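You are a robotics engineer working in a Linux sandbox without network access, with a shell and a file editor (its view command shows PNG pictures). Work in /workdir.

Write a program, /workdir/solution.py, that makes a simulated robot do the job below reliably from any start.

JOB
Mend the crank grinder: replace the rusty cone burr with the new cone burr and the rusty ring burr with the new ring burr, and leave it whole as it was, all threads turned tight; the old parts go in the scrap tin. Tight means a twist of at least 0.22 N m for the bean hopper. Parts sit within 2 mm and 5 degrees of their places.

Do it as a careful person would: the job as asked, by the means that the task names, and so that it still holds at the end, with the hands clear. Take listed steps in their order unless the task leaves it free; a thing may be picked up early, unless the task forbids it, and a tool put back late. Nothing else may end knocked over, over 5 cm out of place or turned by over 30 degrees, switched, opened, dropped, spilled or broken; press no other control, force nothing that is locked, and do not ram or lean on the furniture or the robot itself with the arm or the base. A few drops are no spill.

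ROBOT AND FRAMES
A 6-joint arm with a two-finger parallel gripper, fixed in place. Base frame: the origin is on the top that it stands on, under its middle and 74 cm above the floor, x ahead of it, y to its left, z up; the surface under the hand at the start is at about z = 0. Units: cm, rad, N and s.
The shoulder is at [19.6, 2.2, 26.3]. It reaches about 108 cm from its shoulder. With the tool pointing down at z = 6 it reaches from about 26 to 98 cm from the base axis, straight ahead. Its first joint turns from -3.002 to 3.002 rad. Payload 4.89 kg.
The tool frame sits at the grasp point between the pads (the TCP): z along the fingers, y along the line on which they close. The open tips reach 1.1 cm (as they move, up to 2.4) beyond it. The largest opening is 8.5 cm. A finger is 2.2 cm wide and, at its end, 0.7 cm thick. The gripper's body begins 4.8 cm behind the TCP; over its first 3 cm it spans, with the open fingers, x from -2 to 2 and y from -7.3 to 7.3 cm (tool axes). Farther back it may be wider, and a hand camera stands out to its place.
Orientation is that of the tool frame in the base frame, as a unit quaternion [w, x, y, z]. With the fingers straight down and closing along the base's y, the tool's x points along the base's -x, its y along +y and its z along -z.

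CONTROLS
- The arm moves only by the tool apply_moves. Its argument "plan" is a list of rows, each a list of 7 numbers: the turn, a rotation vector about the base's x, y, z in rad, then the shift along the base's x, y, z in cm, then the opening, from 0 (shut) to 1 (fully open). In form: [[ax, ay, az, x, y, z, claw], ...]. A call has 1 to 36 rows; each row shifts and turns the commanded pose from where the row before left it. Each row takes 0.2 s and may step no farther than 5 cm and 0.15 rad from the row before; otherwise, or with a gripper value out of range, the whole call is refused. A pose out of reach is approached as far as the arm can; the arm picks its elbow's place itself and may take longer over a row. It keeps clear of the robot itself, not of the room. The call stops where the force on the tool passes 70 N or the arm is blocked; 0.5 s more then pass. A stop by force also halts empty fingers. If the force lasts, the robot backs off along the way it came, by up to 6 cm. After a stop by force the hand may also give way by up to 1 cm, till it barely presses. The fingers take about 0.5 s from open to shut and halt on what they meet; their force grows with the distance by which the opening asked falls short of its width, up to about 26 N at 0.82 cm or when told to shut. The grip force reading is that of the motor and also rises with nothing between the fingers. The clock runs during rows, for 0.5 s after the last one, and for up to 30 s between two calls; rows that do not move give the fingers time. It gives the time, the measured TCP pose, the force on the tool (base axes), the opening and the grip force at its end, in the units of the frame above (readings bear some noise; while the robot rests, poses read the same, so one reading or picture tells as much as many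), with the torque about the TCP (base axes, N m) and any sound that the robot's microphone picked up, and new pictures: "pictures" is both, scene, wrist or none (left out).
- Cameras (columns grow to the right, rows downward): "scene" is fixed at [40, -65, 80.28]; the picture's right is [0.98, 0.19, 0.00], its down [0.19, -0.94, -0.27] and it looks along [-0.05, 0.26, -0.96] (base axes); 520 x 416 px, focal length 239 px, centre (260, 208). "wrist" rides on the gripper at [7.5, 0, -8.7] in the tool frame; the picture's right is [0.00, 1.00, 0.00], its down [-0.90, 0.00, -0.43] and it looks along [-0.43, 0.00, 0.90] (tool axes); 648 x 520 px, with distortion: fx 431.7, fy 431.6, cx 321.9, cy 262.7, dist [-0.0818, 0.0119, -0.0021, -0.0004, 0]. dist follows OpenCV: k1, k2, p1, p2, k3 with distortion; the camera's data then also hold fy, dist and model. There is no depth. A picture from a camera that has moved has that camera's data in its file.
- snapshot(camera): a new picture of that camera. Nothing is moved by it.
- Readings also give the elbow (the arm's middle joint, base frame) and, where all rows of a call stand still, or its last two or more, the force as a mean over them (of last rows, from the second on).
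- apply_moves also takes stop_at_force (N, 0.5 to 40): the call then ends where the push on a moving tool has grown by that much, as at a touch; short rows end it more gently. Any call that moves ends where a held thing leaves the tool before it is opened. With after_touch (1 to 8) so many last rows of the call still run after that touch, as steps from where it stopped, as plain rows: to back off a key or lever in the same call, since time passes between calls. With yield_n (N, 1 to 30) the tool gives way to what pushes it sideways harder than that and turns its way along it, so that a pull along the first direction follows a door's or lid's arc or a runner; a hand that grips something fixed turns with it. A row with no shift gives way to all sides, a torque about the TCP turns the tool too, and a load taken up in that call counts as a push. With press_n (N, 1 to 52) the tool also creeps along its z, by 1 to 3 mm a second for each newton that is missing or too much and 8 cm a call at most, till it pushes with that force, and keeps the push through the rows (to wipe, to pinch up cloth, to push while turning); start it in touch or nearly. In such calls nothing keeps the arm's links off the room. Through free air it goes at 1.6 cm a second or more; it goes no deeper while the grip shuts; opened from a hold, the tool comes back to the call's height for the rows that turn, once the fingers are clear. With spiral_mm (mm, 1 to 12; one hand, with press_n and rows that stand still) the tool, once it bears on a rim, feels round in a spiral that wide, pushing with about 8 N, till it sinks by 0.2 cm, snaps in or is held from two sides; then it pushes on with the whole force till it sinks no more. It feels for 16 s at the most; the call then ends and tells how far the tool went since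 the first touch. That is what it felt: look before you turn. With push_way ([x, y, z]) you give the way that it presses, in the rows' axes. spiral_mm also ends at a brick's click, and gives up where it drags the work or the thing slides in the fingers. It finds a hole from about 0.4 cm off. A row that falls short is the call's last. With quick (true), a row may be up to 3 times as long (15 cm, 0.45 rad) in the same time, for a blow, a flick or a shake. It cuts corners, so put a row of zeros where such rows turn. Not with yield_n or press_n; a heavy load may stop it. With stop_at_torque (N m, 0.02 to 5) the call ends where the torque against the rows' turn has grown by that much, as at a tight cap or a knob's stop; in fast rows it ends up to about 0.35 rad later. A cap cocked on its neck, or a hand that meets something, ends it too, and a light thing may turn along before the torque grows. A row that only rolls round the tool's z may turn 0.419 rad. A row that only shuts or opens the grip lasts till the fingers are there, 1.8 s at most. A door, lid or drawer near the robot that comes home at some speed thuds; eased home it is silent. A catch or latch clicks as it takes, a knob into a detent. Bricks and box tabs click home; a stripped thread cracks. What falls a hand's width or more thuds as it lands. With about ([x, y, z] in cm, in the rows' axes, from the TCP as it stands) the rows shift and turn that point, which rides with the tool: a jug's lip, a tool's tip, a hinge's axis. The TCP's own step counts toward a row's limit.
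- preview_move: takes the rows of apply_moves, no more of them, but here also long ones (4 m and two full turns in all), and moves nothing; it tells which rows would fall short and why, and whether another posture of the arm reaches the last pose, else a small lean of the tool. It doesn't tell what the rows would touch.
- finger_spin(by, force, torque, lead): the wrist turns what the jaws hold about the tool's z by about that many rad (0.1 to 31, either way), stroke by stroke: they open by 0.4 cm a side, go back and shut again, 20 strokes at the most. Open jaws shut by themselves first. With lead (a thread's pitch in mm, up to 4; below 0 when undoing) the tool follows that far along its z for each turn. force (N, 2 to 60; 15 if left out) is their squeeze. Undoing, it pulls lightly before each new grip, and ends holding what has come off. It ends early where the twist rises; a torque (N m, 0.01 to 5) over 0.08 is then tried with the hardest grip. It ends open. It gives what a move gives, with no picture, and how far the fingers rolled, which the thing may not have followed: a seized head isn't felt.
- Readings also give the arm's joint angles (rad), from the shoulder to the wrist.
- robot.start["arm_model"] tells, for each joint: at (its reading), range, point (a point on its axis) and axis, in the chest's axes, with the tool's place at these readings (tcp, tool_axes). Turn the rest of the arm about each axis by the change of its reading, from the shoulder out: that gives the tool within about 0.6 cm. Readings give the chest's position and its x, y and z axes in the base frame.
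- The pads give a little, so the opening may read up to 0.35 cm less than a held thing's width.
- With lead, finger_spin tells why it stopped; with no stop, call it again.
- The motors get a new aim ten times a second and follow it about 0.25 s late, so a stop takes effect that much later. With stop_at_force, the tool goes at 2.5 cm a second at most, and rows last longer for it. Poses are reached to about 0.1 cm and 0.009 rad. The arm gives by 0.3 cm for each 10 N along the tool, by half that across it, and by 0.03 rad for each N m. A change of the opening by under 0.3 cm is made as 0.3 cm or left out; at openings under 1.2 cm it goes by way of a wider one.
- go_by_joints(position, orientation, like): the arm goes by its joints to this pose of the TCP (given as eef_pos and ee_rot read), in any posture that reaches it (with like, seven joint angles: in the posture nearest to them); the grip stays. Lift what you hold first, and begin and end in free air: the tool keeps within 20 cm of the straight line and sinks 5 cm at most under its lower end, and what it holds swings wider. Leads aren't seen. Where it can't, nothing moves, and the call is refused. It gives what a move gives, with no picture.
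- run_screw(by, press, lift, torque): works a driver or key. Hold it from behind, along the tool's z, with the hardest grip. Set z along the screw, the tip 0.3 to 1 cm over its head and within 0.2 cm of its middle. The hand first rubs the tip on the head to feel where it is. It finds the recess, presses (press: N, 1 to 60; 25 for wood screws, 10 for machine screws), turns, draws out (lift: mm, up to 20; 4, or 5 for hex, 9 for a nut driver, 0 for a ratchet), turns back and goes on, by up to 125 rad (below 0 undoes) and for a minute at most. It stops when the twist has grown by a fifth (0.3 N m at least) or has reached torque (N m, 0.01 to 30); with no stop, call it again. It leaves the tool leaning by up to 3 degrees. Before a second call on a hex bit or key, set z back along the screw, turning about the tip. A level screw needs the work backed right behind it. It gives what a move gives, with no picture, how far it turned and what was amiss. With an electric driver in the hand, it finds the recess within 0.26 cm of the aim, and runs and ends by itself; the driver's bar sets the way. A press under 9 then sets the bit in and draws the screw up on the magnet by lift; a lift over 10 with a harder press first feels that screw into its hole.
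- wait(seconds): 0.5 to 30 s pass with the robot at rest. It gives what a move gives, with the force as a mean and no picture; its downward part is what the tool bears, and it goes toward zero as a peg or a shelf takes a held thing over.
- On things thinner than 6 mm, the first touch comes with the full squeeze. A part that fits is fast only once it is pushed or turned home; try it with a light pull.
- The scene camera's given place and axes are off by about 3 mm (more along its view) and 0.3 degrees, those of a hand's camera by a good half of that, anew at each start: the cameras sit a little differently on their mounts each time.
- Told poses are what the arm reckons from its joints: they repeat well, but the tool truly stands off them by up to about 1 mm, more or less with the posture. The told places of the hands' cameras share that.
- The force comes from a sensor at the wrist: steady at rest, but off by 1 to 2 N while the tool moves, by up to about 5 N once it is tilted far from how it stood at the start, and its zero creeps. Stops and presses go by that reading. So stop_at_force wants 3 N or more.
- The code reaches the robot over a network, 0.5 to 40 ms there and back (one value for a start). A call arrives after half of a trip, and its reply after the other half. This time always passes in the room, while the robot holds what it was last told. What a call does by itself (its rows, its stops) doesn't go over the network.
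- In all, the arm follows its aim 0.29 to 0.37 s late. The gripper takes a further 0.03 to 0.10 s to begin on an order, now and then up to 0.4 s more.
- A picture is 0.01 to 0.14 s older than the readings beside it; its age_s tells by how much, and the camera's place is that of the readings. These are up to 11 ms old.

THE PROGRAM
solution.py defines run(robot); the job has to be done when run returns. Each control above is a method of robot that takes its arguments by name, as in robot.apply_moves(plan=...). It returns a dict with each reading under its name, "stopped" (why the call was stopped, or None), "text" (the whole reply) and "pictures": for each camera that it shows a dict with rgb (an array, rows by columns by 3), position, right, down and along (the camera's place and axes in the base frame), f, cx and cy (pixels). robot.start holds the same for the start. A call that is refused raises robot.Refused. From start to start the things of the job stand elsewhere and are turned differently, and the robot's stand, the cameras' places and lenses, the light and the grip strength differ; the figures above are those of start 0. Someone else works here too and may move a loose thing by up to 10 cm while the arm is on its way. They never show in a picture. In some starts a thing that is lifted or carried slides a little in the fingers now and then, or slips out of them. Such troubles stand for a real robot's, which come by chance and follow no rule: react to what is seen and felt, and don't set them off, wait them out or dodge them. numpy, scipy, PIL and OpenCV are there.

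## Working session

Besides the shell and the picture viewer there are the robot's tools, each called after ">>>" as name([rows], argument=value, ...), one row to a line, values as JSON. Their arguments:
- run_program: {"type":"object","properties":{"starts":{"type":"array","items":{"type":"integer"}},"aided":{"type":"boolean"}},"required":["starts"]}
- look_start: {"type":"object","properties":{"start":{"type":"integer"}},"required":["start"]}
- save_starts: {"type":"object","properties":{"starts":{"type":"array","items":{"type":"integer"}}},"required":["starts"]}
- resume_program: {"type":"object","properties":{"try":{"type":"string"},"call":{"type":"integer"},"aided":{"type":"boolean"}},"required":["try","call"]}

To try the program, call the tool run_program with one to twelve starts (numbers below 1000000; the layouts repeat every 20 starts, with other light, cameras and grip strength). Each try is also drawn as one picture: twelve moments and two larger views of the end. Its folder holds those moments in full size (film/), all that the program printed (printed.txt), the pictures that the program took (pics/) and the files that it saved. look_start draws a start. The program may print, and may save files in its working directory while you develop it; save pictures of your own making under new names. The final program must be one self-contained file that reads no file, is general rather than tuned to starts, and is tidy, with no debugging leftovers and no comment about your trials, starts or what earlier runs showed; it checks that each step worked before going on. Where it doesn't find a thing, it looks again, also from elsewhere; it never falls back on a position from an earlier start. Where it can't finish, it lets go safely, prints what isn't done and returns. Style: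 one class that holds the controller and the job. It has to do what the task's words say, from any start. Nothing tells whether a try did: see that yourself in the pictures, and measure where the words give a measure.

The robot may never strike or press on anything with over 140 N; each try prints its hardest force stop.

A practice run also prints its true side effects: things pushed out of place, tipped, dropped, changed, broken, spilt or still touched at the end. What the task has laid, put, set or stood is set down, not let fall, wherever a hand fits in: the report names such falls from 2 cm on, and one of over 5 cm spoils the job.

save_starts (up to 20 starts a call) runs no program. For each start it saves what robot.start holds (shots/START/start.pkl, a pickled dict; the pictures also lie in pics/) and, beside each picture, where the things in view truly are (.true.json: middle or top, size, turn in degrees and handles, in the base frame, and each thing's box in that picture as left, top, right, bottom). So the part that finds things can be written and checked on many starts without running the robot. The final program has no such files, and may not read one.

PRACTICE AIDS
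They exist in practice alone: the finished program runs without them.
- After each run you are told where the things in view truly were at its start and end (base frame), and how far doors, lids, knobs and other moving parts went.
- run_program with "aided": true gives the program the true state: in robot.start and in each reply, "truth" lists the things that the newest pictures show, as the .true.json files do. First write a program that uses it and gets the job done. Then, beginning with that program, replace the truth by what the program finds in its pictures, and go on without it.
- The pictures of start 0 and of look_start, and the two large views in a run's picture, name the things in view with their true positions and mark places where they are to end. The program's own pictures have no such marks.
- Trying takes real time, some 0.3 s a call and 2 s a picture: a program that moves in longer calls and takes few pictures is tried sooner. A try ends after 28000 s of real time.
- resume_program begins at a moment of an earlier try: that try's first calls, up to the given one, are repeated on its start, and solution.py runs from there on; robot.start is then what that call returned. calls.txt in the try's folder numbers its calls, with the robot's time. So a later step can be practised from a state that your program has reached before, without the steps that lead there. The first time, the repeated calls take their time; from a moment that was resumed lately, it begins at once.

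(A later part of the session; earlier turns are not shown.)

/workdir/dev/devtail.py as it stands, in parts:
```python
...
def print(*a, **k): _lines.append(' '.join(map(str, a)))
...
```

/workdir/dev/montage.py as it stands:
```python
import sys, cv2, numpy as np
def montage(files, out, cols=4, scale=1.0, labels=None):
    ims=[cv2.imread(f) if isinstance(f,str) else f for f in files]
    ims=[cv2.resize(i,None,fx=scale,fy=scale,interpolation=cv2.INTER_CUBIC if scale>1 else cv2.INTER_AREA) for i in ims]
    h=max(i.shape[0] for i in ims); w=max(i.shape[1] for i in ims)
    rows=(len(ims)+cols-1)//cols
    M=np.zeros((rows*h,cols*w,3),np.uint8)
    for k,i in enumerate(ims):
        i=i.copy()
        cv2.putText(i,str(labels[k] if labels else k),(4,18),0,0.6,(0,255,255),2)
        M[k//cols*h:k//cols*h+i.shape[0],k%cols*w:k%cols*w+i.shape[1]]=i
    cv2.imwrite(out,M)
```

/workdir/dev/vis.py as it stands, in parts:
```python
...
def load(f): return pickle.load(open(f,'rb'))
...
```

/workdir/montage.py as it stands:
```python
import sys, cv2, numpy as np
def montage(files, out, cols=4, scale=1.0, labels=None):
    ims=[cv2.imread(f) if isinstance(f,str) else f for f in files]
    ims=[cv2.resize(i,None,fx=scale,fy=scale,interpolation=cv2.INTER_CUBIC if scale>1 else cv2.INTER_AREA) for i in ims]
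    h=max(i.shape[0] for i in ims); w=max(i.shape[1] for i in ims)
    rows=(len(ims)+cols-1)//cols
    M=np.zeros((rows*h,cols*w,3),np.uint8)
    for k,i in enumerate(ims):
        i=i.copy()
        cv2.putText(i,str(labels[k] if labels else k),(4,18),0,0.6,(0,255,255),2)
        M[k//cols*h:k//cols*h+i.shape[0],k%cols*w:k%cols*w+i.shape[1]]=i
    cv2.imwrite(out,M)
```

>>> run_program(starts=[170,171,172,173,174,175,176,177,178,179])

```text
start 170: the program ran to its end; ended at 549 s after 274 calls; force stops 0; side effects: none; picture: runs/074_start170/film.png
truly, at the start (base frame, cm): new cone burr middle [28.5, -32.4, 2.8], turned 119.0 degrees; new ring burr middle [41.9, -46.0, 2.6], turned -16.0 degrees; bean hopper middle [29.5, -56.0, 17.8], turned -90.0 degrees; rusty ring burr middle [29.5, -56.0, 15.1], turned -90.0 degrees; scrap tin top [26.5, -73.5, 1.5], turned -90.0 degrees
truly, at the end (base frame, cm): bean hopper middle [29.4, -55.9, 17.8], turned -80.0 degrees; rusty cone burr middle [30.4, -74.5, 3.2], turned -67.0 degrees; rusty ring burr middle [24.5, -73.5, 3.0], turned -113.0 degrees; scrap tin top [26.5, -73.5, 1.5], turned -90.0 degrees; grinder crank middle [35.0, -63.1, 8.1], turned to 0.0 degrees (shut 0.0, open 360.0); crank grinder middle [30.9, -55.9, 8.3], turned -91.0 degrees; scrap tin middle [26.5, -73.5, 2.2], turned -90.0 degrees; grinder repair board middle [30.5, -56.0, 0.6], turned -90.0 degrees; grinder leaflet middle [58.5, -89.0, 13.3], turned -90.0 degrees
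truly, parts that move: grinder crank turns from 0 (shut) to 360 (open) degrees: 0 at the start, 0 to 0 on the way, 0 at the end
The grinder is mended.

start 171: the program ran to its end; ended at 707 s after 363 calls; force stops 0; side effects: none; picture: runs/074_start171/film.png
truly, at the start (base frame, cm): new cone burr middle [74.8, -17.5, 2.8], turned -107.0 degrees; new ring burr middle [77.3, -30.3, 2.6], turned 9.0 degrees; bean hopper middle [54.0, -29.5, 17.8], turned -180.0 degrees; scrap tin top [36.5, -26.5, 1.5], turned -180.0 degrees
truly, at the end (base frame, cm): bean hopper middle [53.9, -29.4, 17.7], turned 68.0 degrees; rusty cone burr middle [36.5, -29.4, 3.2], turned 165.0 degrees; rusty ring burr middle [36.5, -23.5, 3.0], turned 127.0 degrees; scrap tin top [36.5, -26.5, 1.5], turned 180.0 degrees; grinder crank middle [46.8, -35.1, 8.1], turned to -0.0 degrees (shut 0.0, open 360.0); scrap tin middle [36.5, -26.5, 2.2], turned 180.0 degrees; crank grinder middle [53.9, -30.9, 8.3], turned 179.0 degrees; grinder repair board middle [54.0, -30.5, 0.6], turned 180.0 degrees; grinder leaflet middle [20.8, -58.9, 13.3], turned 180.0 degrees
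truly, parts that move: grinder crank turns from 0 (shut) to 360 (open) degrees: 0 at the start, 0 to 0 on the way, -0 at the end
Trying again to fit the new cone burr: it slipped out of the fingers.
Trying again to screw the hopper on tight: it slipped out of the fingers.
The grinder is mended.

start 172: the program ran to its end; ended at 812 s after 413 calls; force stops 0; side effects: none; picture: runs/074_start172/film.png
truly, at the start (base frame, cm): new cone burr middle [21.4, -45.9, 2.8], turned -129.0 degrees; new ring burr middle [32.5, -36.3, 2.6], turned -36.0 degrees; bean hopper middle [19.5, -56.0, 17.8], turned -90.0 degrees; rusty cone burr middle [19.5, -56.0, 15.3], turned -90.0 degrees; scrap tin top [16.5, -73.5, 1.5], turned -90.0 degrees
truly, at the end (base frame, cm): new ring burr middle [19.4, -56.1, 15.1], turned 79.0 degrees; bean hopper middle [19.4, -56.1, 17.7], turned -90.0 degrees; rusty cone burr middle [20.5, -72.6, 3.2], turned -53.0 degrees; rusty ring burr middle [14.5, -73.5, 3.0], turned -105.0 degrees; scrap tin top [16.5, -73.5, 1.5], turned -90.0 degrees; grinder crank middle [24.0, -64.0, 8.1], turned to -0.1 degrees (shut 0.0, open 360.0); crank grinder middle [20.9, -56.3, 8.3], turned -99.0 degrees; scrap tin middle [16.5, -73.5, 2.2], turned -90.0 degrees; grinder repair board middle [20.5, -56.0, 0.6], turned -90.0 degrees; grinder leaflet middle [48.5, -89.0, 13.3], turned -90.0 degrees
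truly, parts that move: grinder crank turns from 0 (shut) to 360 (open) degrees: 0 at the start, -0.1 to 0 on the way, -0.1 at the end
Trying again to take the hopper off: the bean hopper has shifted in the fingers.
Trying again to fit the new ring burr: it slipped out of the fingers.
Trying again to fit the new ring burr: the hand finds no clear way.
Trying again to screw the hopper on tight: something has been moved.
Trying again to screw the hopper on tight: the bean hopper has shifted in the fingers.
The grinder is mended.

start 173: the program ran to its end; ended at 769 s after 423 calls; force stops 0; side effects: none; picture: runs/074_start173/film.png
truly, at the start (base frame, cm): new cone burr middle [20.2, -38.8, 2.8], turned -19.0 degrees; new ring burr middle [35.2, -37.4, 2.6], turned -13.0 degrees; bean hopper middle [24.5, -51.0, 17.8], turned -90.0 degrees; rusty cone burr middle [24.5, -51.0, 15.3], turned -90.0 degrees; rusty ring burr middle [24.5, -51.0, 15.1], turned -90.0 degrees; scrap tin top [21.5, -68.5, 1.5], turned -90.0 degrees
truly, at the end (base frame, cm): bean hopper middle [24.5, -51.0, 17.7], turned -107.0 degrees; rusty cone burr middle [25.4, -69.5, 3.2], turned -52.0 degrees; rusty ring burr middle [19.4, -68.5, 3.0], turned -93.0 degrees; scrap tin top [21.5, -68.5, 1.5], turned -90.0 degrees; grinder crank middle [30.2, -58.1, 8.1], turned to 0.0 degrees (shut 0.0, open 360.0); scrap tin middle [21.5, -68.5, 2.2], turned -90.0 degrees; crank grinder middle [26.0, -51.0, 8.3], turned -90.0 degrees; grinder repair board middle [25.5, -51.0, 0.6], turned -90.0 degrees; grinder leaflet middle [53.5, -84.0, 13.3], turned -90.0 degrees
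truly, parts that move: grinder crank turns from 0 (shut) to 360 (open) degrees: 0 at the start, 0 to 0 on the way, 0 at the end
Trying again to take the hopper off: it slipped out of the fingers.
Trying again to screw the hopper on tight: it slipped out of the fingers.
Trying again to screw the hopper on tight: the arm fell short.
The grinder is mended.

start 174: the program ran to its end; ended at 633 s after 369 calls; force stops 0; side effects: none; picture: runs/074_start174/film.png
truly, at the start (base frame, cm): new cone burr middle [32.8, 41.6, 2.8], turned -90.0 degrees; new ring burr middle [32.6, 49.1, 2.6], turned 27.0 degrees; bean hopper middle [20.5, 56.0, 17.8], turned 90.0 degrees; rusty cone burr middle [20.5, 56.0, 15.3], turned 90.0 degrees; rusty ring burr middle [20.5, 56.0, 15.1], turned 90.0 degrees; scrap tin top [23.5, 73.5, 1.5], turned 90.0 degrees
truly, at the end (base frame, cm): new cone burr middle [20.6, 56.0, 15.3], turned -31.0 degrees; new ring burr middle [20.6, 55.9, 15.1], turned 89.0 degrees; bean hopper middle [20.6, 56.0, 17.8], turned 128.0 degrees; rusty cone burr middle [20.4, 73.5, 3.2], turned 105.0 degrees; rusty ring burr middle [26.4, 73.6, 3.0], turned 82.0 degrees; scrap tin top [23.5, 73.5, 1.5], turned 90.0 degrees; grinder crank middle [14.8, 63.1, 8.1], turned to 0.0 degrees (shut 0.0, open 360.0); crank grinder middle [19.1, 56.0, 8.3], turned 90.0 degrees; scrap tin middle [23.5, 73.5, 2.2], turned 90.0 degrees; grinder repair board middle [19.5, 56.0, 0.6], turned 90.0 degrees; grinder leaflet middle [-8.5, 89.0, 13.3], turned 90.0 degrees
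truly, parts that move: grinder crank turns from 0 (shut) to 360 (open) degrees: 0 at the start, 0 to 0 on the way, 0 at the end
Trying again to take the hopper off: the hand finds no clear way.
Trying again to take the hopper off: it slipped out of the fingers.
Trying again to fit the new cone burr: it slipped out of the fingers.
The grinder is mended.

start 175: the program ran to its end; ended at 657 s after 309 calls; force stops 0; side effects: none; picture: runs/074_start175/film.png
truly, at the start (base frame, cm): new cone burr middle [40.2, -47.0, 2.8], turned 73.0 degrees; new ring burr middle [37.0, -40.8, 2.6], turned 152.0 degrees; bean hopper middle [29.5, -56.0, 17.8], turned -90.0 degrees; rusty cone burr middle [29.5, -56.0, 15.3], turned -90.0 degrees; rusty ring burr middle [29.5, -56.0, 15.1], turned -90.0 degrees; scrap tin top [26.5, -73.5, 1.5], turned -90.0 degrees; crank grinder middle [31.0, -56.0, 8.3], turned -90.0 degrees; grinder crank middle [35.3, -63.1, 8.1], turned to 0.0 degrees (shut 0.0, open 360.0); grinder repair board middle [30.5, -56.0, 0.6], turned -90.0 degrees
truly, at the end (base frame, cm): new cone burr middle [29.4, -56.0, 15.3], turned 29.0 degrees; new ring burr middle [29.4, -56.0, 15.1], turned -92.0 degrees; bean hopper middle [29.4, -56.0, 17.7], turned -68.0 degrees; rusty cone burr middle [30.5, -74.7, 3.2], turned -68.0 degrees; rusty ring burr middle [24.5, -73.6, 3.0], turned -98.0 degrees; scrap tin top [26.5, -73.5, 1.5], turned -90.0 degrees; grinder crank middle [35.2, -63.1, 8.1], turned to -0.0 degrees (shut 0.0, open 360.0); crank grinder middle [30.9, -56.0, 8.3], turned -90.0 degrees; scrap tin middle [26.5, -73.5, 2.2], turned -90.0 degrees; grinder repair board middle [30.5, -56.0, 0.6], turned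 -90.0 degrees; grinder leaflet middle [58.7, -87.0, 13.3], turned -89.0 degrees
truly, parts that move: grinder crank turns from 0 (shut) to 360 (open) degrees: 0 at the start, 0 to 0 on the way, -0 at the end
The grinder is mended.

start 176: the program ran to its end; ended at 600 s after 299 calls; force stops 0; side effects: none; picture: runs/074_start176/film.png
truly, at the start (base frame, cm): new cone burr middle [33.2, -36.4, 2.8], turned -101.0 degrees; new ring burr middle [13.6, -37.0, 2.6], turned 135.0 degrees; bean hopper middle [24.5, -56.0, 17.8], turned -90.0 degrees; rusty cone burr middle [24.5, -56.0, 15.3], turned -90.0 degrees; rusty ring burr middle [24.5, -56.0, 15.1], turned -90.0 degrees; scrap tin top [21.5, -73.5, 1.5], turned -90.0 degrees; crank grinder middle [26.0, -56.0, 8.3], turned -90.0 degrees; grinder crank middle [30.3, -63.1, 8.1], turned to 0.0 degrees (shut 0.0, open 360.0); grinder repair board middle [25.5, -56.0, 0.6], turned -90.0 degrees
truly, at the end (base frame, cm): bean hopper middle [24.4, -55.9, 17.8], turned -75.0 degrees; rusty cone burr middle [25.4, -73.5, 3.2], turned -53.0 degrees; rusty ring burr middle [19.4, -73.5, 3.0], turned -90.0 degrees; scrap tin top [21.5, -73.5, 1.5], turned -90.0 degrees; grinder crank middle [30.1, -63.1, 8.1], turned to 0.0 degrees (shut 0.0, open 360.0); crank grinder middle [25.9, -55.9, 8.3], turned -91.0 degrees; scrap tin middle [21.5, -73.5, 2.2], turned -90.0 degrees; grinder repair board middle [25.5, -56.0, 0.6], turned -90.0 degrees; grinder leaflet middle [53.6, -90.8, 13.3], turned -89.0 degrees
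truly, parts that move: grinder crank turns from 0 (shut) to 360 (open) degrees: 0 at the start, 0 to 0 on the way, 0 at the end
The grinder is mended.

start 177: the program ran to its end; ended at 607 s after 306 calls; force stops 0; side effects: none; picture: runs/074_start177/film.png
truly, at the start (base frame, cm): new cone burr middle [48.4, -66.5, 2.8], turned 136.0 degrees; new ring burr middle [34.7, -70.4, 2.6], turned -27.0 degrees; bean hopper middle [31.5, -52.0, 17.8], turned 135.0 degrees; rusty cone burr middle [31.5, -52.0, 15.3], turned 135.0 degrees; rusty ring burr middle [31.5, -52.0, 15.1], turned 135.0 degrees; scrap tin top [21.2, -37.5, 1.5], turned 135.0 degrees; crank grinder middle [30.4, -53.0, 8.3], turned 135.0 degrees; grinder crank middle [22.3, -51.0, 8.1], turned to 0.0 degrees (shut 0.0, open 360.0); grinder repair board middle [30.8, -52.7, 0.6], turned 135.0 degrees
truly, at the end (base frame, cm): bean hopper middle [31.4, -51.9, 17.8], turned 171.0 degrees; rusty cone burr middle [17.8, -39.4, 3.2], turned 68.0 degrees; rusty ring burr middle [22.7, -36.0, 3.0], turned 113.0 degrees; scrap tin top [21.3, -37.5, 1.5], turned 135.0 degrees; grinder crank middle [22.3, -50.6, 8.1], turned to -0.1 degrees (shut 0.0, open 360.0); crank grinder middle [30.3, -52.9, 8.3], turned 133.0 degrees; scrap tin middle [21.3, -37.5, 2.2], turned 135.0 degrees; grinder repair board middle [30.8, -52.7, 0.6], turned 135.0 degrees; grinder leaflet middle [-12.3, -49.1, 13.3], turned 135.0 degrees
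truly, parts that move: grinder crank turns from 0 (shut) to 360 (open) degrees: 0 at the start, -0.1 to 0 on the way, -0.1 at the end
Trying again to fit the new ring burr: something has been moved.
The grinder is mended.

start 178: the program ran to its end; ended at 550 s after 278 calls; force stops 0; side effects: none; picture: runs/074_start178/film.png
truly, at the start (base frame, cm): new cone burr middle [40.3, -75.8, 2.8], turned 5.0 degrees; new ring burr middle [41.0, -46.0, 2.6], turned -109.0 degrees; bean hopper middle [31.5, -52.0, 17.8], turned 135.0 degrees; rusty cone burr middle [31.5, -52.0, 15.3], turned 135.0 degrees; rusty ring burr middle [31.5, -52.0, 15.1], turned 135.0 degrees; scrap tin top [21.2, -37.5, 1.5], turned 135.0 degrees; grinder crank middle [22.3, -51.0, 8.1], turned to 0.0 degrees (shut 0.0, open 360.0); crank grinder middle [30.4, -53.0, 8.3], turned 135.0 degrees
truly, at the end (base frame, cm): new cone burr middle [31.9, -52.0, 15.3], turned 12.0 degrees; bean hopper middle [31.9, -52.0, 17.8], turned 170.0 degrees; rusty cone burr middle [17.7, -39.6, 3.2], turned 68.0 degrees; rusty ring burr middle [22.6, -36.1, 3.0], turned 112.0 degrees; scrap tin top [21.2, -37.5, 1.5], turned 135.0 degrees; grinder crank middle [22.8, -50.6, 8.1], turned to -0.0 degrees (shut 0.0, open 360.0); crank grinder middle [30.8, -53.0, 8.3], turned 132.0 degrees; scrap tin middle [21.2, -37.5, 2.2], turned 135.0 degrees; grinder repair board middle [30.8, -52.7, 0.6], turned 135.0 degrees; grinder leaflet middle [-14.3, -47.8, 13.3], turned 133.0 degrees
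truly, parts that move: grinder crank turns from 0 (shut) to 360 (open) degrees: 0 at the start, 0 to 0 on the way, -0 at the end
Trying again to take the hopper off: the bean hopper has shifted in the fingers.
The grinder is mended.

start 179: the program ran to its end; ended at 628 s after 302 calls; force stops 0; side effects: none; picture: runs/074_start179/film.png
truly, at the start (base frame, cm): new cone burr middle [17.2, -33.4, 2.8], turned 90.0 degrees; new ring burr middle [19.1, -42.5, 2.6], turned 79.0 degrees; bean hopper middle [29.5, -46.0, 17.8], turned -90.0 degrees; rusty cone burr middle [29.5, -46.0, 15.3], turned -90.0 degrees; rusty ring burr middle [29.5, -46.0, 15.1], turned -90.0 degrees; scrap tin top [26.5, -63.5, 1.5], turned -90.0 degrees; crank grinder middle [31.0, -46.0, 8.3], turned -90.0 degrees; grinder crank middle [35.3, -53.1, 8.1], turned to 0.0 degrees (shut 0.0, open 360.0); scrap tin middle [26.5, -63.5, 2.2], turned -90.0 degrees
truly, at the end (base frame, cm): new cone burr middle [29.5, -45.9, 15.3], turned 89.0 degrees; new ring burr middle [29.5, -45.9, 15.1], turned -92.0 degrees; bean hopper middle [29.4, -45.9, 17.7], turned -70.0 degrees; rusty cone burr middle [30.6, -62.6, 3.2], turned -67.0 degrees; rusty ring burr middle [24.5, -63.5, 3.0], turned -98.0 degrees; scrap tin top [26.5, -63.5, 1.5], turned -90.0 degrees; grinder crank middle [35.2, -53.0, 8.1], turned to 0.0 degrees (shut 0.0, open 360.0); crank grinder middle [30.9, -45.9, 8.3], turned -90.0 degrees; scrap tin middle [26.5, -63.5, 2.2], turned -90.0 degrees; grinder repair board middle [30.5, -46.0, 0.6], turned -90.0 degrees; grinder leaflet middle [58.6, -77.3, 13.3], turned -90.0 degrees
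truly, parts that move: grinder crank turns from 0 (shut) to 360 (open) degrees: 0 at the start, 0 to 0 on the way, 0 at the end
Trying again to fit the new cone burr: it slipped out of the fingers.
The grinder is mended.
```

```bash
cd /workdir && cat dev/endcheck.py | head -40; ./py dev/endcheck.py 074 170:29.4,-55.9 171:53.9,-29.4 172:19.4,-56.1 173:24.5,-51.0 174:20.6,56.0 175:29.4,-56.0 176:24.4,-55.9 177:31.4,-51.9 178:31.9,-52.0 179:29.4,-45.9; ls view/end_074.png; python3 - <<'E'
import glob,json
for s in (15,16,17,18,19,3):
    for f in glob.glob(f'/workdir/shots/{s}/**/*.true.json',recursive=True):
        d=json.load(open(f)); d=d if isinstance(d,list) else d.get('things',d)
        for t in d:
            if 'leaflet' in t['name']: print(s,f[-22:],t.get('centre'),t.get('yaw'))
E
```

```text
"""endcheck.py RUN start:x,y ... : crops of the burr axis before the hopper goes on and after."""
import sys, json, glob, cv2, numpy as np
from montage import montage
run = sys.argv[1]; tiles = []; labels = []
for arg in sys.argv[2:]:
    s, xy = arg.split(':'); P = np.array([*map(float, xy.split(',')), 16.0])
    d = f'runs/{run}_start{s}'; shots = []
    for f in sorted(glob.glob(d + '/pics/*_wrist.json')):
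        c = json.load(open(f)); v = P - c['position']; q = np.array([v @ c['right'], v @ c['down'], v @ c['along']])
        u = np.array([c['cx'], c['cy']]) + c['f'] * q[:2] / max(q[2], .1)
        shots.append((f[:-4] + 'png', u, np.linalg.norm(v), q[2]))
    near = [k for k, (f, u, r, z) in enumerate(shots) if 18 < r < 34 and abs(u[0] - 322) < 90 and 120 < u[1] < 330]
    groups = []
    for k in near:
        if groups and k == groups[-1][-1] + 1: groups[-1].append(k)
        else: groups.append([k])
    groups = [g for g in groups if len(g) > 1]
    for k in (groups[-2][-1], groups[-1][-2]):
        f, u, r, z = shots[k]; im = cv2.imread(f); h = int(4.6 * 431 / z)
        im = cv2.copyMakeBorder(im, 200, 200, 200, 200, 0); x, y = (u + 200).astype(int)
        crop = cv2.resize(im[y - h:y + h, x - h:x + h], (240, 240), interpolation=cv2.INTER_CUBIC)
        tiles.append(np.uint8(255 * (crop / 255.) ** 0.7)); labels.append(f'{s}/{f.split("/")[-1][:3]}')
montage(tiles, f'view/end_{run}.png', cols=6, labels=labels)
view/end_074.png
```

View /workdir/view/end_074.png

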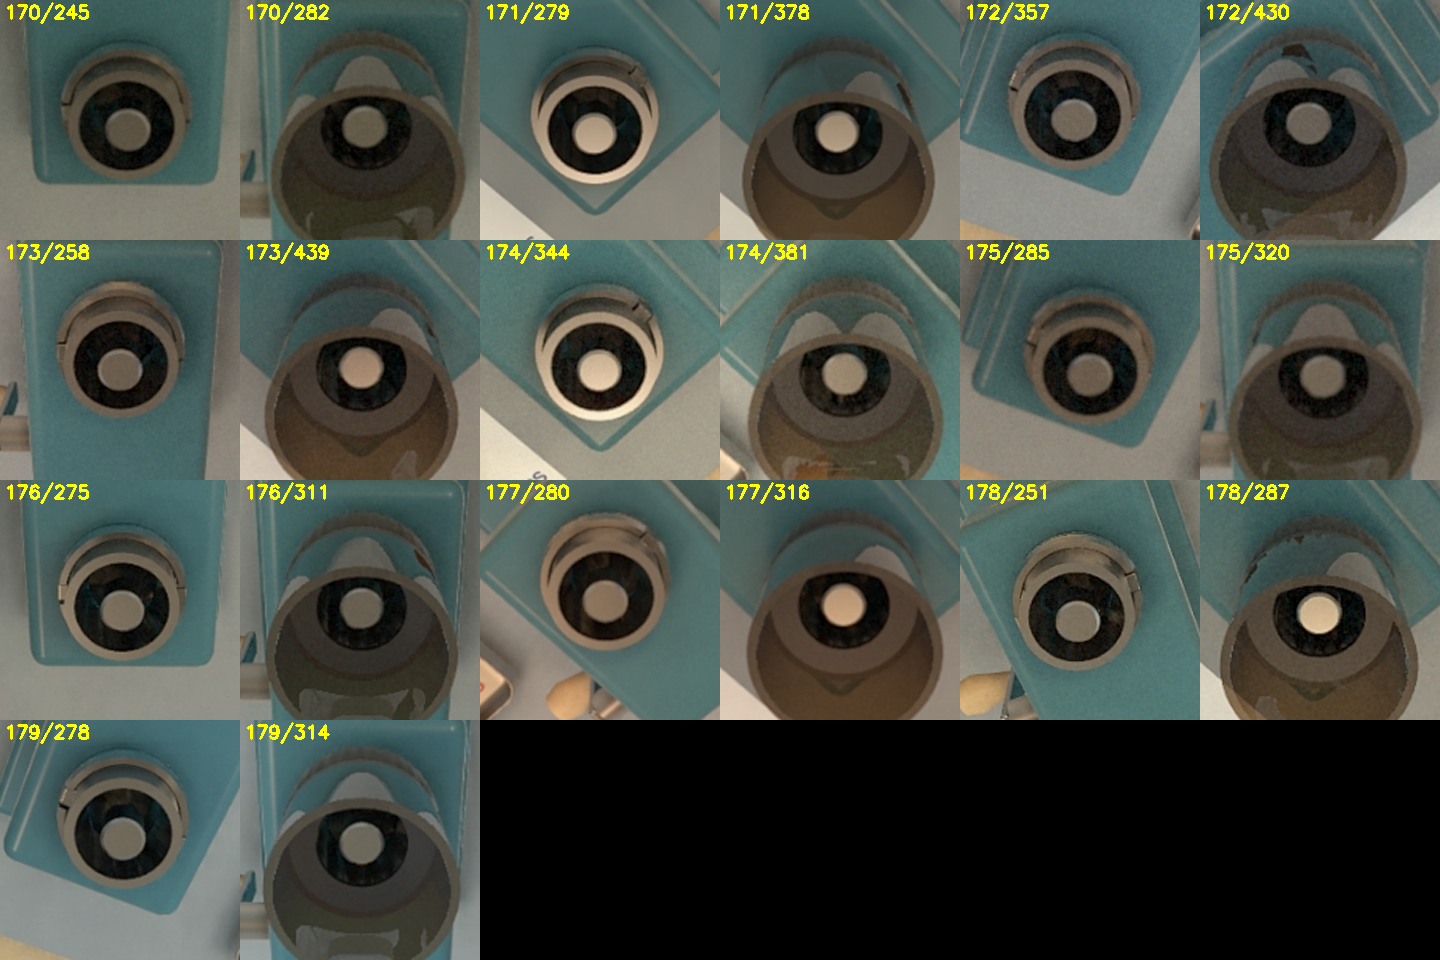

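View /workdir/runs/074_start173/film.png

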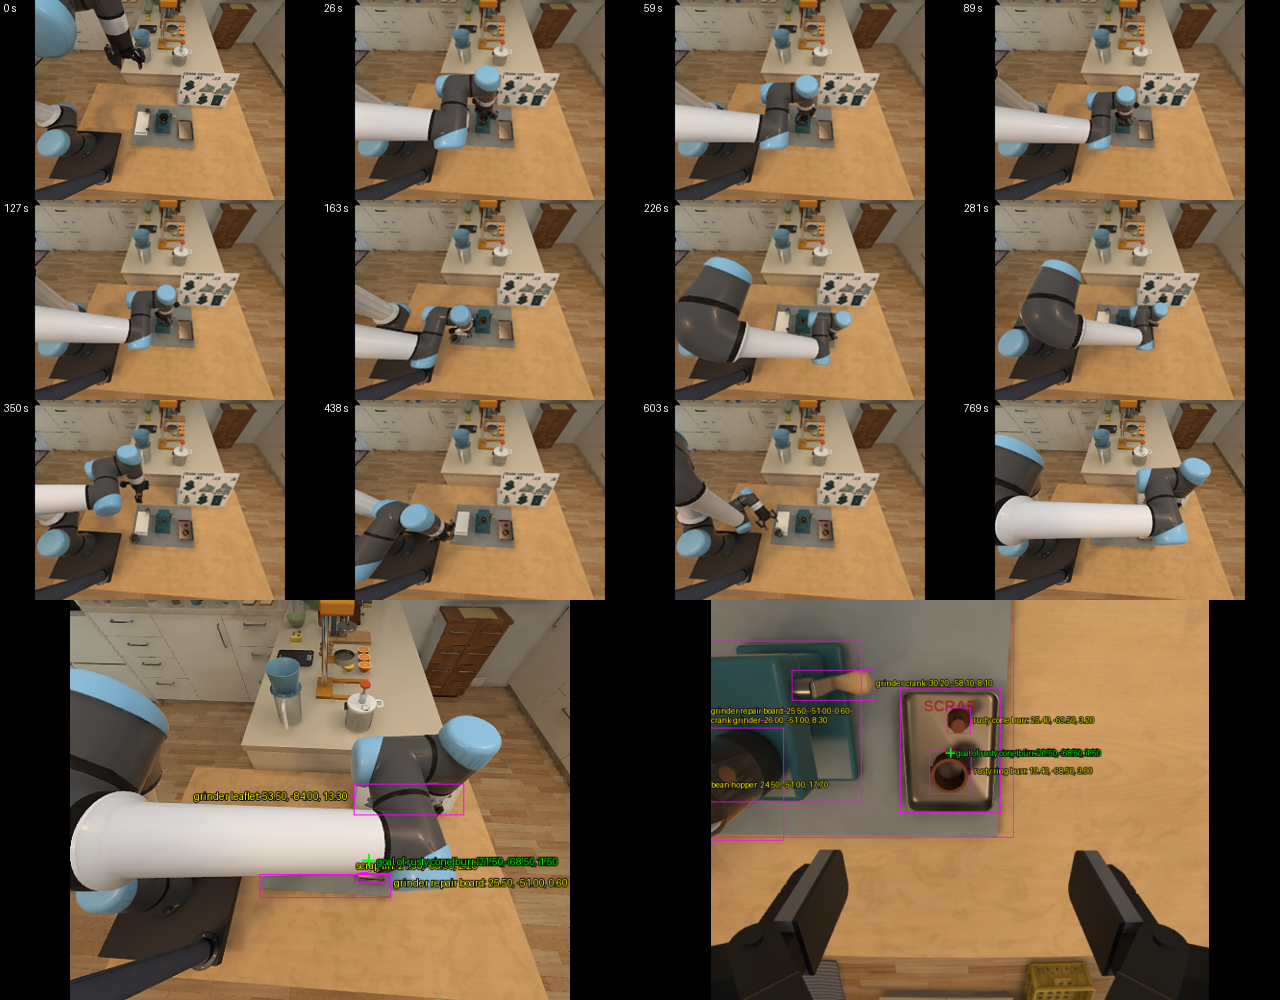

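```bash
cd /workdir && timeout 550 ./py - <<'E'
import glob,pickle,numpy as np
for f in sorted(glob.glob('runs/0[56][0-9]_start*/log.pkl'))+sorted(glob.glob('runs/07*_start*/log.pkl')):
    try: L=pickle.load(open(f,'rb'))
    except Exception: continue
    seq=[]; board=None
    for k,r in enumerate(L):
        for t in r.get('truth') or []:
            if t.get('name')=='grinder repair board' and 'centre' in t and board is None: board=t
            if t.get('name')=='grinder leaflet' and 'centre' in t:
                if not seq or np.linalg.norm(np.array(seq[-1][2])-t['centre'])>0.25: seq.append([k,k,t['centre'],r['tag']])
                else: seq[-1][1]=k
    if seq and board:
        a=np.radians(board['yaw']); R=np.array([[np.cos(a),-np.sin(a)],[np.sin(a),np.cos(a)]])
        print(f[5:17],[(s[0],s[1],((np.array(s[2])-board['centre'])[:2]@R).round(1).tolist()) for s in seq])
E
ls shots | head -30; ls shots/15
```

```text
053_start114 [(93, 103, [33.0, 27.9])]
053_start4/l [(33, 51, [31.1, 28.3])]
054_start73/ [(8, 10, [33.0, 28.0])]
055_start74/ [(0, 10, [33.0, 27.9])]
056_start120 [(89, 299, [34.9, 28.5])]
056_start121 [(33, 138, [32.9, 28.3])]
056_start124 [(33, 270, [31.1, 28.3])]
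056_start127 [(0, 306, [30.8, 28.7])]
056_start131 [(88, 205, [33.2, 28.4])]
056_start134 [(93, 330, [33.0, 27.9])]
057_start121 [(13, 492, [32.9, 28.3])]
063_start140 [(88, 303, [34.9, 28.4])]
063_start141 [(34, 348, [32.9, 28.3])]
063_start144 [(33, 335, [31.1, 28.3])]
063_start146 [(33, 339, [30.2, 28.0])]
063_start151 [(84, 274, [33.2, 28.4])]
063_start153 [(34, 376, [33.0, 28.0])]
063_start157 [(32, 276, [33.0, 27.9])]
063_start159 [(33, 337, [31.3, 28.1])]
065_start169 [(89, 350, [33.4, 28.5])]
067_start148 [(33, 384, [32.0, 28.3])]
067_start150 [(33, 202, [33.0, 28.0])]
067_start155 [(34, 201, [31.0, 28.2])]
068_start148 [(34, 410, [32.0, 28.3])]
068_start150 [(33, 8492, [33.0, 28.0])]
068_start152 [(34, 430, [33.0, 28.0])]
068_start155 [(33, 413, [31.0, 28.2])]
069_start150 [(241, 1007, [33.0, 28.0])]
070_start142 [(33, 388, [33.0, 28.0])]
070_start143 [(123, 922, [35.7, 27.9])]
070_start145 [(33, 1086, [32.6, 28.5])]
070_start147 [(33, 400, [30.9, 28.6])]
070_start154 [(92, 406, [33.0, 28.0])]
070_start156 [(96, 2430, [34.8, 28.1])]
072_start143 [(198, 212, [35.7, 27.9])]
073_start142 [(0, 252, [33.0, 28.0])]
0
1
10
11
12
13
14
15
16
17
18
19
2
3
4
5
6
7
8
9
pics
start.pkl
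```

```bash
cd /workdir && cmp solution.py dev/final_074.py && echo same
```

```text
same
```

>>> run_program(starts=[180,181,182,183,184,185,186,187,188,189])

```text
start 180: the program ran to its end; ended at 638 s after 312 calls; force stops 0; side effects: none; picture: runs/075_start180/film.png
truly, at the start (base frame, cm): new cone burr middle [46.0, -25.3, 2.8], turned 102.0 degrees; new ring burr middle [38.3, -0.6, 2.6], turned -154.0 degrees; bean hopper middle [53.4, -18.7, 17.8], turned -45.0 degrees; scrap tin top [63.6, -33.2, 1.5], turned -45.0 degrees; crank grinder middle [54.4, -17.7, 8.3], turned -45.0 degrees; grinder crank middle [62.5, -19.7, 8.1], turned to 0.0 degrees (shut 0.0, open 360.0)
truly, at the end (base frame, cm): new ring burr middle [53.4, -18.8, 15.1], turned 135.0 degrees; bean hopper middle [53.4, -18.8, 17.7], turned -28.0 degrees; rusty cone burr middle [65.8, -29.7, 3.2], turned -7.0 degrees; rusty ring burr middle [62.3, -34.7, 3.0], turned -52.0 degrees; scrap tin top [63.7, -33.2, 1.5], turned -45.0 degrees; grinder crank middle [62.5, -19.6, 8.1], turned to 0.0 degrees (shut 0.0, open 360.0); crank grinder middle [54.5, -17.7, 8.3], turned -45.0 degrees; scrap tin middle [63.7, -33.2, 2.2], turned -45.0 degrees; grinder repair board middle [54.1, -18.0, 0.6], turned -45.0 degrees; grinder leaflet middle [98.9, -22.5, 13.3], turned -44.0 degrees
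truly, parts that move: grinder crank turns from 0 (shut) to 360 (open) degrees: 0 at the start, 0 to 0 on the way, 0 at the end
Trying again to take the hopper off: the bean hopper has shifted in the fingers.
Trying again to fit the new ring burr: the new ring burr has shifted in the fingers.
The grinder is mended.

start 181: the program ran to its end; ended at 570 s after 275 calls; force stops 0; side effects: none; picture: runs/075_start181/film.png
truly, at the start (base frame, cm): new cone burr middle [71.6, -17.4, 2.8], turned 154.0 degrees; new ring burr middle [85.4, -29.4, 1.6], turned -4.0 degrees; bean hopper middle [59.0, -24.5, 17.8], turned -180.0 degrees; scrap tin top [41.5, -21.5, 1.5], turned -180.0 degrees; grinder leaflet middle [26.1, -53.8, 13.3], turned -180.0 degrees; vacuum jar lid middle [46.6, -80.9, 27.1], turned to 0.0 degrees (shut 0.0, open 100.0)
truly, at the end (base frame, cm): bean hopper middle [58.8, -24.6, 17.7], turned 174.0 degrees; rusty cone burr middle [41.5, -24.6, 3.2], turned 173.0 degrees; rusty ring burr middle [41.4, -18.5, 3.0], turned 127.0 degrees; scrap tin top [41.5, -21.5, 1.5], turned 180.0 degrees; grinder crank middle [51.8, -30.5, 8.1], turned to 0.0 degrees (shut 0.0, open 360.0); scrap tin middle [41.5, -21.5, 2.2], turned 180.0 degrees; crank grinder middle [58.8, -26.1, 8.3], turned -179.0 degrees; grinder repair board middle [59.0, -25.5, 0.6], turned 180.0 degrees; grinder leaflet middle [26.1, -53.8, 13.3], turned -180.0 degrees
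truly, parts that move: vacuum jar lid turns from 0 (shut) to 100 (open) degrees: 0 at the start, 0 to 0 on the way, 0 at the end; grinder crank turns from 0 (shut) to 360 (open) degrees: 0 at the start, 0 to 0 on the way, 0 at the end
The grinder is mended.

start 182: the program ran to its end; ended at 553 s after 279 calls; force stops 0; side effects: none; picture: runs/075_start182/film.png
truly, at the start (base frame, cm): new cone burr middle [24.4, -43.3, 2.8], turned 45.0 degrees; new ring burr middle [40.7, -39.9, 2.6], turned 111.0 degrees; bean hopper middle [29.5, -56.0, 17.8], turned -90.0 degrees; rusty cone burr middle [29.5, -56.0, 15.3], turned -90.0 degrees; rusty ring burr middle [29.5, -56.0, 15.1], turned -90.0 degrees; scrap tin top [26.5, -73.5, 1.5], turned -90.0 degrees
truly, at the end (base frame, cm): new cone burr middle [29.5, -55.9, 15.3], turned 29.0 degrees; new ring burr middle [29.4, -56.0, 15.1], turned 90.0 degrees; bean hopper middle [29.5, -55.9, 17.7], turned -113.0 degrees; rusty cone burr middle [30.5, -74.6, 3.2], turned -68.0 degrees; rusty ring burr middle [24.5, -73.5, 3.0], turned -101.0 degrees; scrap tin top [26.5, -73.5, 1.5], turned -90.0 degrees; grinder crank middle [35.2, -63.1, 8.1], turned to 0.0 degrees (shut 0.0, open 360.0); crank grinder middle [31.0, -56.0, 8.3], turned -91.0 degrees; scrap tin middle [26.5, -73.5, 2.2], turned -90.0 degrees; grinder repair board middle [30.5, -56.0, 0.6], turned -90.0 degrees; grinder leaflet middle [58.5, -89.0, 13.3], turned -90.0 degrees
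truly, parts that move: grinder crank turns from 0 (shut) to 360 (open) degrees: 0 at the start, 0 to 0 on the way, 0 at the end
Trying again to take the hopper off: the bean hopper has shifted in the fingers.
The grinder is mended.

start 183: the program ran to its end; ended at 591 s after 277 calls; force stops 0; side effects: none; picture: runs/075_start183/film.png
truly, at the start (base frame, cm): new cone burr middle [35.5, -33.7, 2.8], turned 176.0 degrees; new ring burr middle [18.7, -39.7, 2.6], turned -26.0 degrees; bean hopper middle [29.5, -56.0, 17.8], turned -90.0 degrees; rusty cone burr middle [29.5, -56.0, 15.3], turned -90.0 degrees; rusty ring burr middle [29.5, -56.0, 15.1], turned -90.0 degrees; scrap tin top [26.5, -73.5, 1.5], turned -90.0 degrees
truly, at the end (base frame, cm): bean hopper middle [29.5, -55.9, 17.8], turned -101.0 degrees; rusty cone burr middle [30.4, -74.5, 3.2], turned -68.0 degrees; rusty ring burr middle [24.5, -73.5, 3.0], turned -97.0 degrees; scrap tin top [26.5, -73.5, 1.5], turned -90.0 degrees; grinder crank middle [35.2, -63.1, 8.1], turned to 0.0 degrees (shut 0.0, open 360.0); crank grinder middle [31.0, -55.9, 8.3], turned -90.0 degrees; scrap tin middle [26.5, -73.5, 2.2], turned -90.0 degrees; grinder repair board middle [30.5, -56.0, 0.6], turned -90.0 degrees; grinder leaflet middle [58.4, -91.7, 13.3], turned -89.0 degrees
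truly, parts that move: grinder crank turns from 0 (shut) to 360 (open) degrees: 0 at the start, 0 to 0 on the way, 0 at the end
Trying again to take the hopper off: the bean hopper has shifted in the fingers.
The grinder is mended.

start 184: the program ran to its end; ended at 562 s after 271 calls; force stops 0; side effects: none; picture: runs/075_start184/film.png
truly, at the start (base frame, cm): new cone burr middle [48.5, -23.1, 2.8], turned -85.0 degrees; new ring burr middle [56.9, -2.7, 2.6], turned 167.0 degrees; bean hopper middle [60.5, -18.7, 17.8], turned -45.0 degrees; rusty cone burr middle [60.5, -18.7, 15.3], turned -45.0 degrees; rusty ring burr middle [60.5, -18.7, 15.1], turned -45.0 degrees; scrap tin top [70.7, -33.2, 1.5], turned -45.0 degrees; crank grinder middle [61.5, -17.7, 8.3], turned -45.0 degrees; grinder crank middle [69.6, -19.7, 8.1], turned to 0.0 degrees (shut 0.0, open 360.0)
truly, at the end (base frame, cm): new ring burr middle [60.4, -18.7, 15.1], turned 135.0 degrees; bean hopper middle [60.4, -18.8, 17.7], turned -58.0 degrees; rusty cone burr middle [72.8, -29.7, 3.2], turned -23.0 degrees; rusty ring burr middle [69.3, -34.7, 3.0], turned -68.0 degrees; scrap tin top [70.7, -33.3, 1.5], turned -45.0 degrees; grinder crank middle [69.5, -19.8, 8.1], turned to 0.0 degrees (shut 0.0, open 360.0); crank grinder middle [61.4, -17.7, 8.3], turned -45.0 degrees; scrap tin middle [70.7, -33.3, 2.2], turned -45.0 degrees; grinder repair board middle [61.2, -18.1, 0.6], turned -45.0 degrees; grinder leaflet middle [103.2, -20.0, 13.3], turned -46.0 degrees
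truly, parts that move: grinder crank turns from 0 (shut) to 360 (open) degrees: 0 at the start, 0 to 0 on the way, 0 at the end
The grinder is mended.

start 185: the program ran to its end; ended at 613 s after 306 calls; force stops 0; side effects: none; picture: runs/075_start185/film.png
truly, at the start (base frame, cm): new cone burr middle [19.5, -29.6, 2.8], turned -136.0 degrees; new ring burr middle [17.4, -38.6, 2.6], turned 102.0 degrees; bean hopper middle [29.5, -51.0, 17.8], turned -90.0 degrees; rusty cone burr middle [29.5, -51.0, 15.3], turned -90.0 degrees; rusty ring burr middle [29.5, -51.0, 15.1], turned -90.0 degrees; scrap tin top [26.5, -68.5, 1.5], turned -90.0 degrees; crank grinder middle [31.0, -51.0, 8.3], turned -90.0 degrees; grinder crank middle [35.3, -58.1, 8.1], turned to 0.0 degrees (shut 0.0, open 360.0)
truly, at the end (base frame, cm): bean hopper middle [29.4, -50.9, 17.7], turned -99.0 degrees; rusty cone burr middle [30.5, -69.5, 3.2], turned -68.0 degrees; rusty ring burr middle [24.5, -68.5, 3.0], turned -90.0 degrees; scrap tin top [26.5, -68.5, 1.5], turned -90.0 degrees; grinder crank middle [35.1, -58.1, 8.1], turned to 0.0 degrees (shut 0.0, open 360.0); scrap tin middle [26.5, -68.5, 2.2], turned -90.0 degrees; crank grinder middle [30.9, -50.9, 8.3], turned -91.0 degrees; grinder repair board middle [30.5, -51.0, 0.6], turned -90.0 degrees; grinder leaflet middle [59.0, -83.6, 13.3], turned -90.0 degrees
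truly, parts that move: grinder crank turns from 0 (shut) to 360 (open) degrees: 0 at the start, 0 to 0 on the way, 0 at the end
Trying again to fit the new ring burr: something has been moved.
The grinder is mended.

start 186: the program ran to its end; ended at 567 s after 275 calls; force stops 0; side effects: none; picture: runs/075_start186/film.png
truly, at the start (base frame, cm): new cone burr middle [42.9, -48.2, 2.8], turned 64.0 degrees; new ring burr middle [36.2, -44.7, 2.6], turned 70.0 degrees; bean hopper middle [29.5, -56.0, 17.8], turned -90.0 degrees; rusty cone burr middle [29.5, -56.0, 15.3], turned -90.0 degrees; rusty ring burr middle [29.5, -56.0, 15.1], turned -90.0 degrees; scrap tin top [26.5, -73.5, 1.5], turned -90.0 degrees; crank grinder middle [31.0, -56.0, 8.3], turned -90.0 degrees; grinder crank middle [35.3, -63.1, 8.1], turned to 0.0 degrees (shut 0.0, open 360.0); grinder repair board middle [30.5, -56.0, 0.6], turned -90.0 degrees; scrap tin middle [26.5, -73.5, 2.2], turned -90.0 degrees
truly, at the end (base frame, cm): new cone burr middle [29.6, -55.7, 15.3], turned -30.0 degrees; new ring burr middle [29.5, -55.7, 15.1], turned -91.0 degrees; bean hopper middle [29.6, -55.7, 17.7], turned -102.0 degrees; rusty cone burr middle [30.5, -74.6, 3.2], turned -67.0 degrees; rusty ring burr middle [24.5, -73.5, 3.0], turned -97.0 degrees; scrap tin top [26.5, -73.5, 1.5], turned -90.0 degrees; grinder crank middle [35.2, -63.0, 8.1], turned to 0.0 degrees (shut 0.0, open 360.0); crank grinder middle [31.1, -55.8, 8.3], turned -92.0 degrees; scrap tin middle [26.5, -73.5, 2.2], turned -90.0 degrees; grinder repair board middle [30.5, -56.0, 0.6], turned -90.0 degrees; grinder leaflet middle [58.5, -86.2, 13.3], turned -89.0 degrees
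truly, parts that move: grinder crank turns from 0 (shut) to 360 (open) degrees: 0 at the start, 0 to 0 on the way, 0 at the end
The grinder is mended.

start 187: the program ran to its end; ended at 552 s after 273 calls; force stops 0; side effects: none; picture: runs/075_start187/film.png
truly, at the start (base frame, cm): new cone burr middle [49.0, -65.8, 2.8], turned 95.0 degrees; new ring burr middle [34.0, -53.1, 2.6], turned 49.0 degrees; bean hopper middle [24.4, -59.0, 17.8], turned 135.0 degrees; rusty cone burr middle [24.4, -59.0, 15.3], turned 135.0 degrees; rusty ring burr middle [24.4, -59.0, 15.1], turned 135.0 degrees; scrap tin top [14.2, -44.5, 1.5], turned 135.0 degrees
truly, at the end (base frame, cm): new cone burr middle [24.4, -59.0, 15.3], turned 75.0 degrees; new ring burr middle [24.4, -58.9, 15.1], turned 134.0 degrees; bean hopper middle [24.4, -59.0, 17.7], turned 149.0 degrees; rusty cone burr middle [12.0, -46.6, 3.2], turned 120.0 degrees; rusty ring burr middle [16.3, -42.3, 3.0], turned 82.0 degrees; scrap tin top [14.1, -44.6, 1.5], turned 135.0 degrees; grinder crank middle [15.3, -58.1, 8.1], turned to 0.0 degrees (shut 0.0, open 360.0); scrap tin middle [14.1, -44.6, 2.2], turned 135.0 degrees; crank grinder middle [23.4, -60.0, 8.3], turned 135.0 degrees; grinder repair board middle [23.7, -59.8, 0.6], turned 135.0 degrees; grinder leaflet middle [-18.4, -58.2, 13.3], turned 136.0 degrees
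truly, parts that move: grinder crank turns from 0 (shut) to 360 (open) degrees: 0 at the start, 0 to 0 on the way, 0 at the end
The grinder is mended.

start 188: the program ran to its end; ended at 576 s after 274 calls; force stops 0; side effects: none; picture: runs/075_start188/film.png
truly, at the start (base frame, cm): new cone burr middle [28.6, -42.0, 2.8], turned 161.0 degrees; new ring burr middle [12.6, -37.3, 2.6], turned 157.0 degrees; bean hopper middle [19.5, -56.0, 17.8], turned -90.0 degrees; rusty cone burr middle [19.5, -56.0, 15.3], turned -90.0 degrees; rusty ring burr middle [19.5, -56.0, 15.1], turned -90.0 degrees; scrap tin top [16.5, -73.5, 1.5], turned -90.0 degrees; crank grinder middle [21.0, -56.0, 8.3], turned -90.0 degrees; grinder crank middle [25.3, -63.1, 8.1], turned to 0.0 degrees (shut 0.0, open 360.0)
truly, at the end (base frame, cm): new cone burr middle [19.8, -55.8, 15.3], turned 142.0 degrees; new ring burr middle [19.8, -55.8, 15.1], turned 82.0 degrees; bean hopper middle [19.7, -55.8, 17.7], turned -122.0 degrees; rusty cone burr middle [20.5, -74.5, 3.2], turned -52.0 degrees; rusty ring burr middle [14.6, -73.5, 3.0], turned -97.0 degrees; scrap tin top [16.5, -73.5, 1.5], turned -90.0 degrees; grinder crank middle [24.4, -63.7, 8.1], turned to -0.0 degrees (shut 0.0, open 360.0); scrap tin middle [16.5, -73.5, 2.2], turned -90.0 degrees; crank grinder middle [21.2, -56.1, 8.3], turned -98.0 degrees; grinder repair board middle [20.5, -56.0, 0.6], turned -90.0 degrees; grinder leaflet middle [48.8, -88.0, 13.3], turned -92.0 degrees
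truly, parts that move: grinder crank turns from 0 (shut) to 360 (open) degrees: 0 at the start, 0 to 0 on the way, -0 at the end
The grinder is mended.

start 189: the program ran to its end; ended at 647 s after 347 calls; force stops 0; side effects: none; picture: runs/075_start189/film.png
truly, at the start (base frame, cm): new cone burr middle [28.9, -47.2, 2.8], turned -97.0 degrees; new ring burr middle [35.7, -33.7, 2.6], turned -143.0 degrees; bean hopper middle [29.5, -56.0, 17.8], turned -90.0 degrees; rusty cone burr middle [29.5, -56.0, 15.3], turned -90.0 degrees; rusty ring burr middle [29.5, -56.0, 15.1], turned -90.0 degrees; scrap tin top [26.5, -73.5, 1.5], turned -90.0 degrees; crank grinder middle [31.0, -56.0, 8.3], turned -90.0 degrees; grinder crank middle [35.3, -63.1, 8.1], turned to 0.0 degrees (shut 0.0, open 360.0); grinder repair board middle [30.5, -56.0, 0.6], turned -90.0 degrees
truly, at the end (base frame, cm): bean hopper middle [29.4, -55.9, 17.8], turned -80.0 degrees; rusty cone burr middle [30.4, -74.5, 3.2], turned -67.0 degrees; rusty ring burr middle [24.5, -73.4, 3.0], turned -98.0 degrees; scrap tin top [26.5, -73.5, 1.5], turned -90.0 degrees; grinder crank middle [35.1, -63.0, 8.1], turned to 0.0 degrees (shut 0.0, open 360.0); crank grinder middle [30.9, -55.9, 8.3], turned -91.0 degrees; scrap tin middle [26.5, -73.5, 2.2], turned -90.0 degrees; grinder repair board middle [30.5, -56.0, 0.6], turned -90.0 degrees; grinder leaflet middle [59.0, -89.4, 13.3], turned -91.0 degrees
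truly, parts that move: grinder crank turns from 0 (shut) to 360 (open) degrees: 0 at the start, 0 to 0 on the way, 0 at the end
Trying again to fit the new cone burr: it slipped out of the fingers.
The grinder is mended.
```

```bash
cd /workdir && ./py dev/endcheck.py 075 180:53.4,-18.8 181:58.8,-24.6 182:29.5,-55.9 183:29.5,-55.9 184:60.4,-18.8 185:29.4,-50.9 186:29.6,-55.7 187:24.4,-59.0 188:19.7,-55.8 189:29.4,-55.9; cmp solution.py runs/075_start189/solution.py && cmp solution.py runs/074_start170/solution.py && echo "same file"; for k in "slipped out" "has shifted" "has been moved" "no clear way" "fell short"; do echo "$k: $(cat runs/07[45]_start*/printed.txt | grep -c "$k") times in $(grep -l "$k" runs/07[45]_start*/printed.txt | wc -l) tries"; done; grep -n "#" solution.py; grep -c "^class " solution.py
```

```text
same file
slipped out: 9 times in 6 tries
has shifted: 7 times in 5 tries
has been moved: 3 times in 3 tries
no clear way: 2 times in 2 tries
fell short: 1 times in 1 tries
35:# The grinder's frame lies on the table under the burr axis: x toward the crank, y toward the back.
53:# A part's frame lies in the middle of its underside.
59:# How each kind is handled: the height of the grip on it when taken from above, from the side and from
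60:# below, how far the finger tips reach past that height, its tilt when it lies, and where its underside
61:# first meets the grinder and finally sits.
71:# The hand and the arm.
84:# Shares of an outline that the pictures must bear out.
89:# Raised where a step went wrong and is to be tried again.
408:    # Moving
469:    # Planning
543:    # Seeing
745:    # Finding
1007:    # Handling
1248:    # The job
1
```

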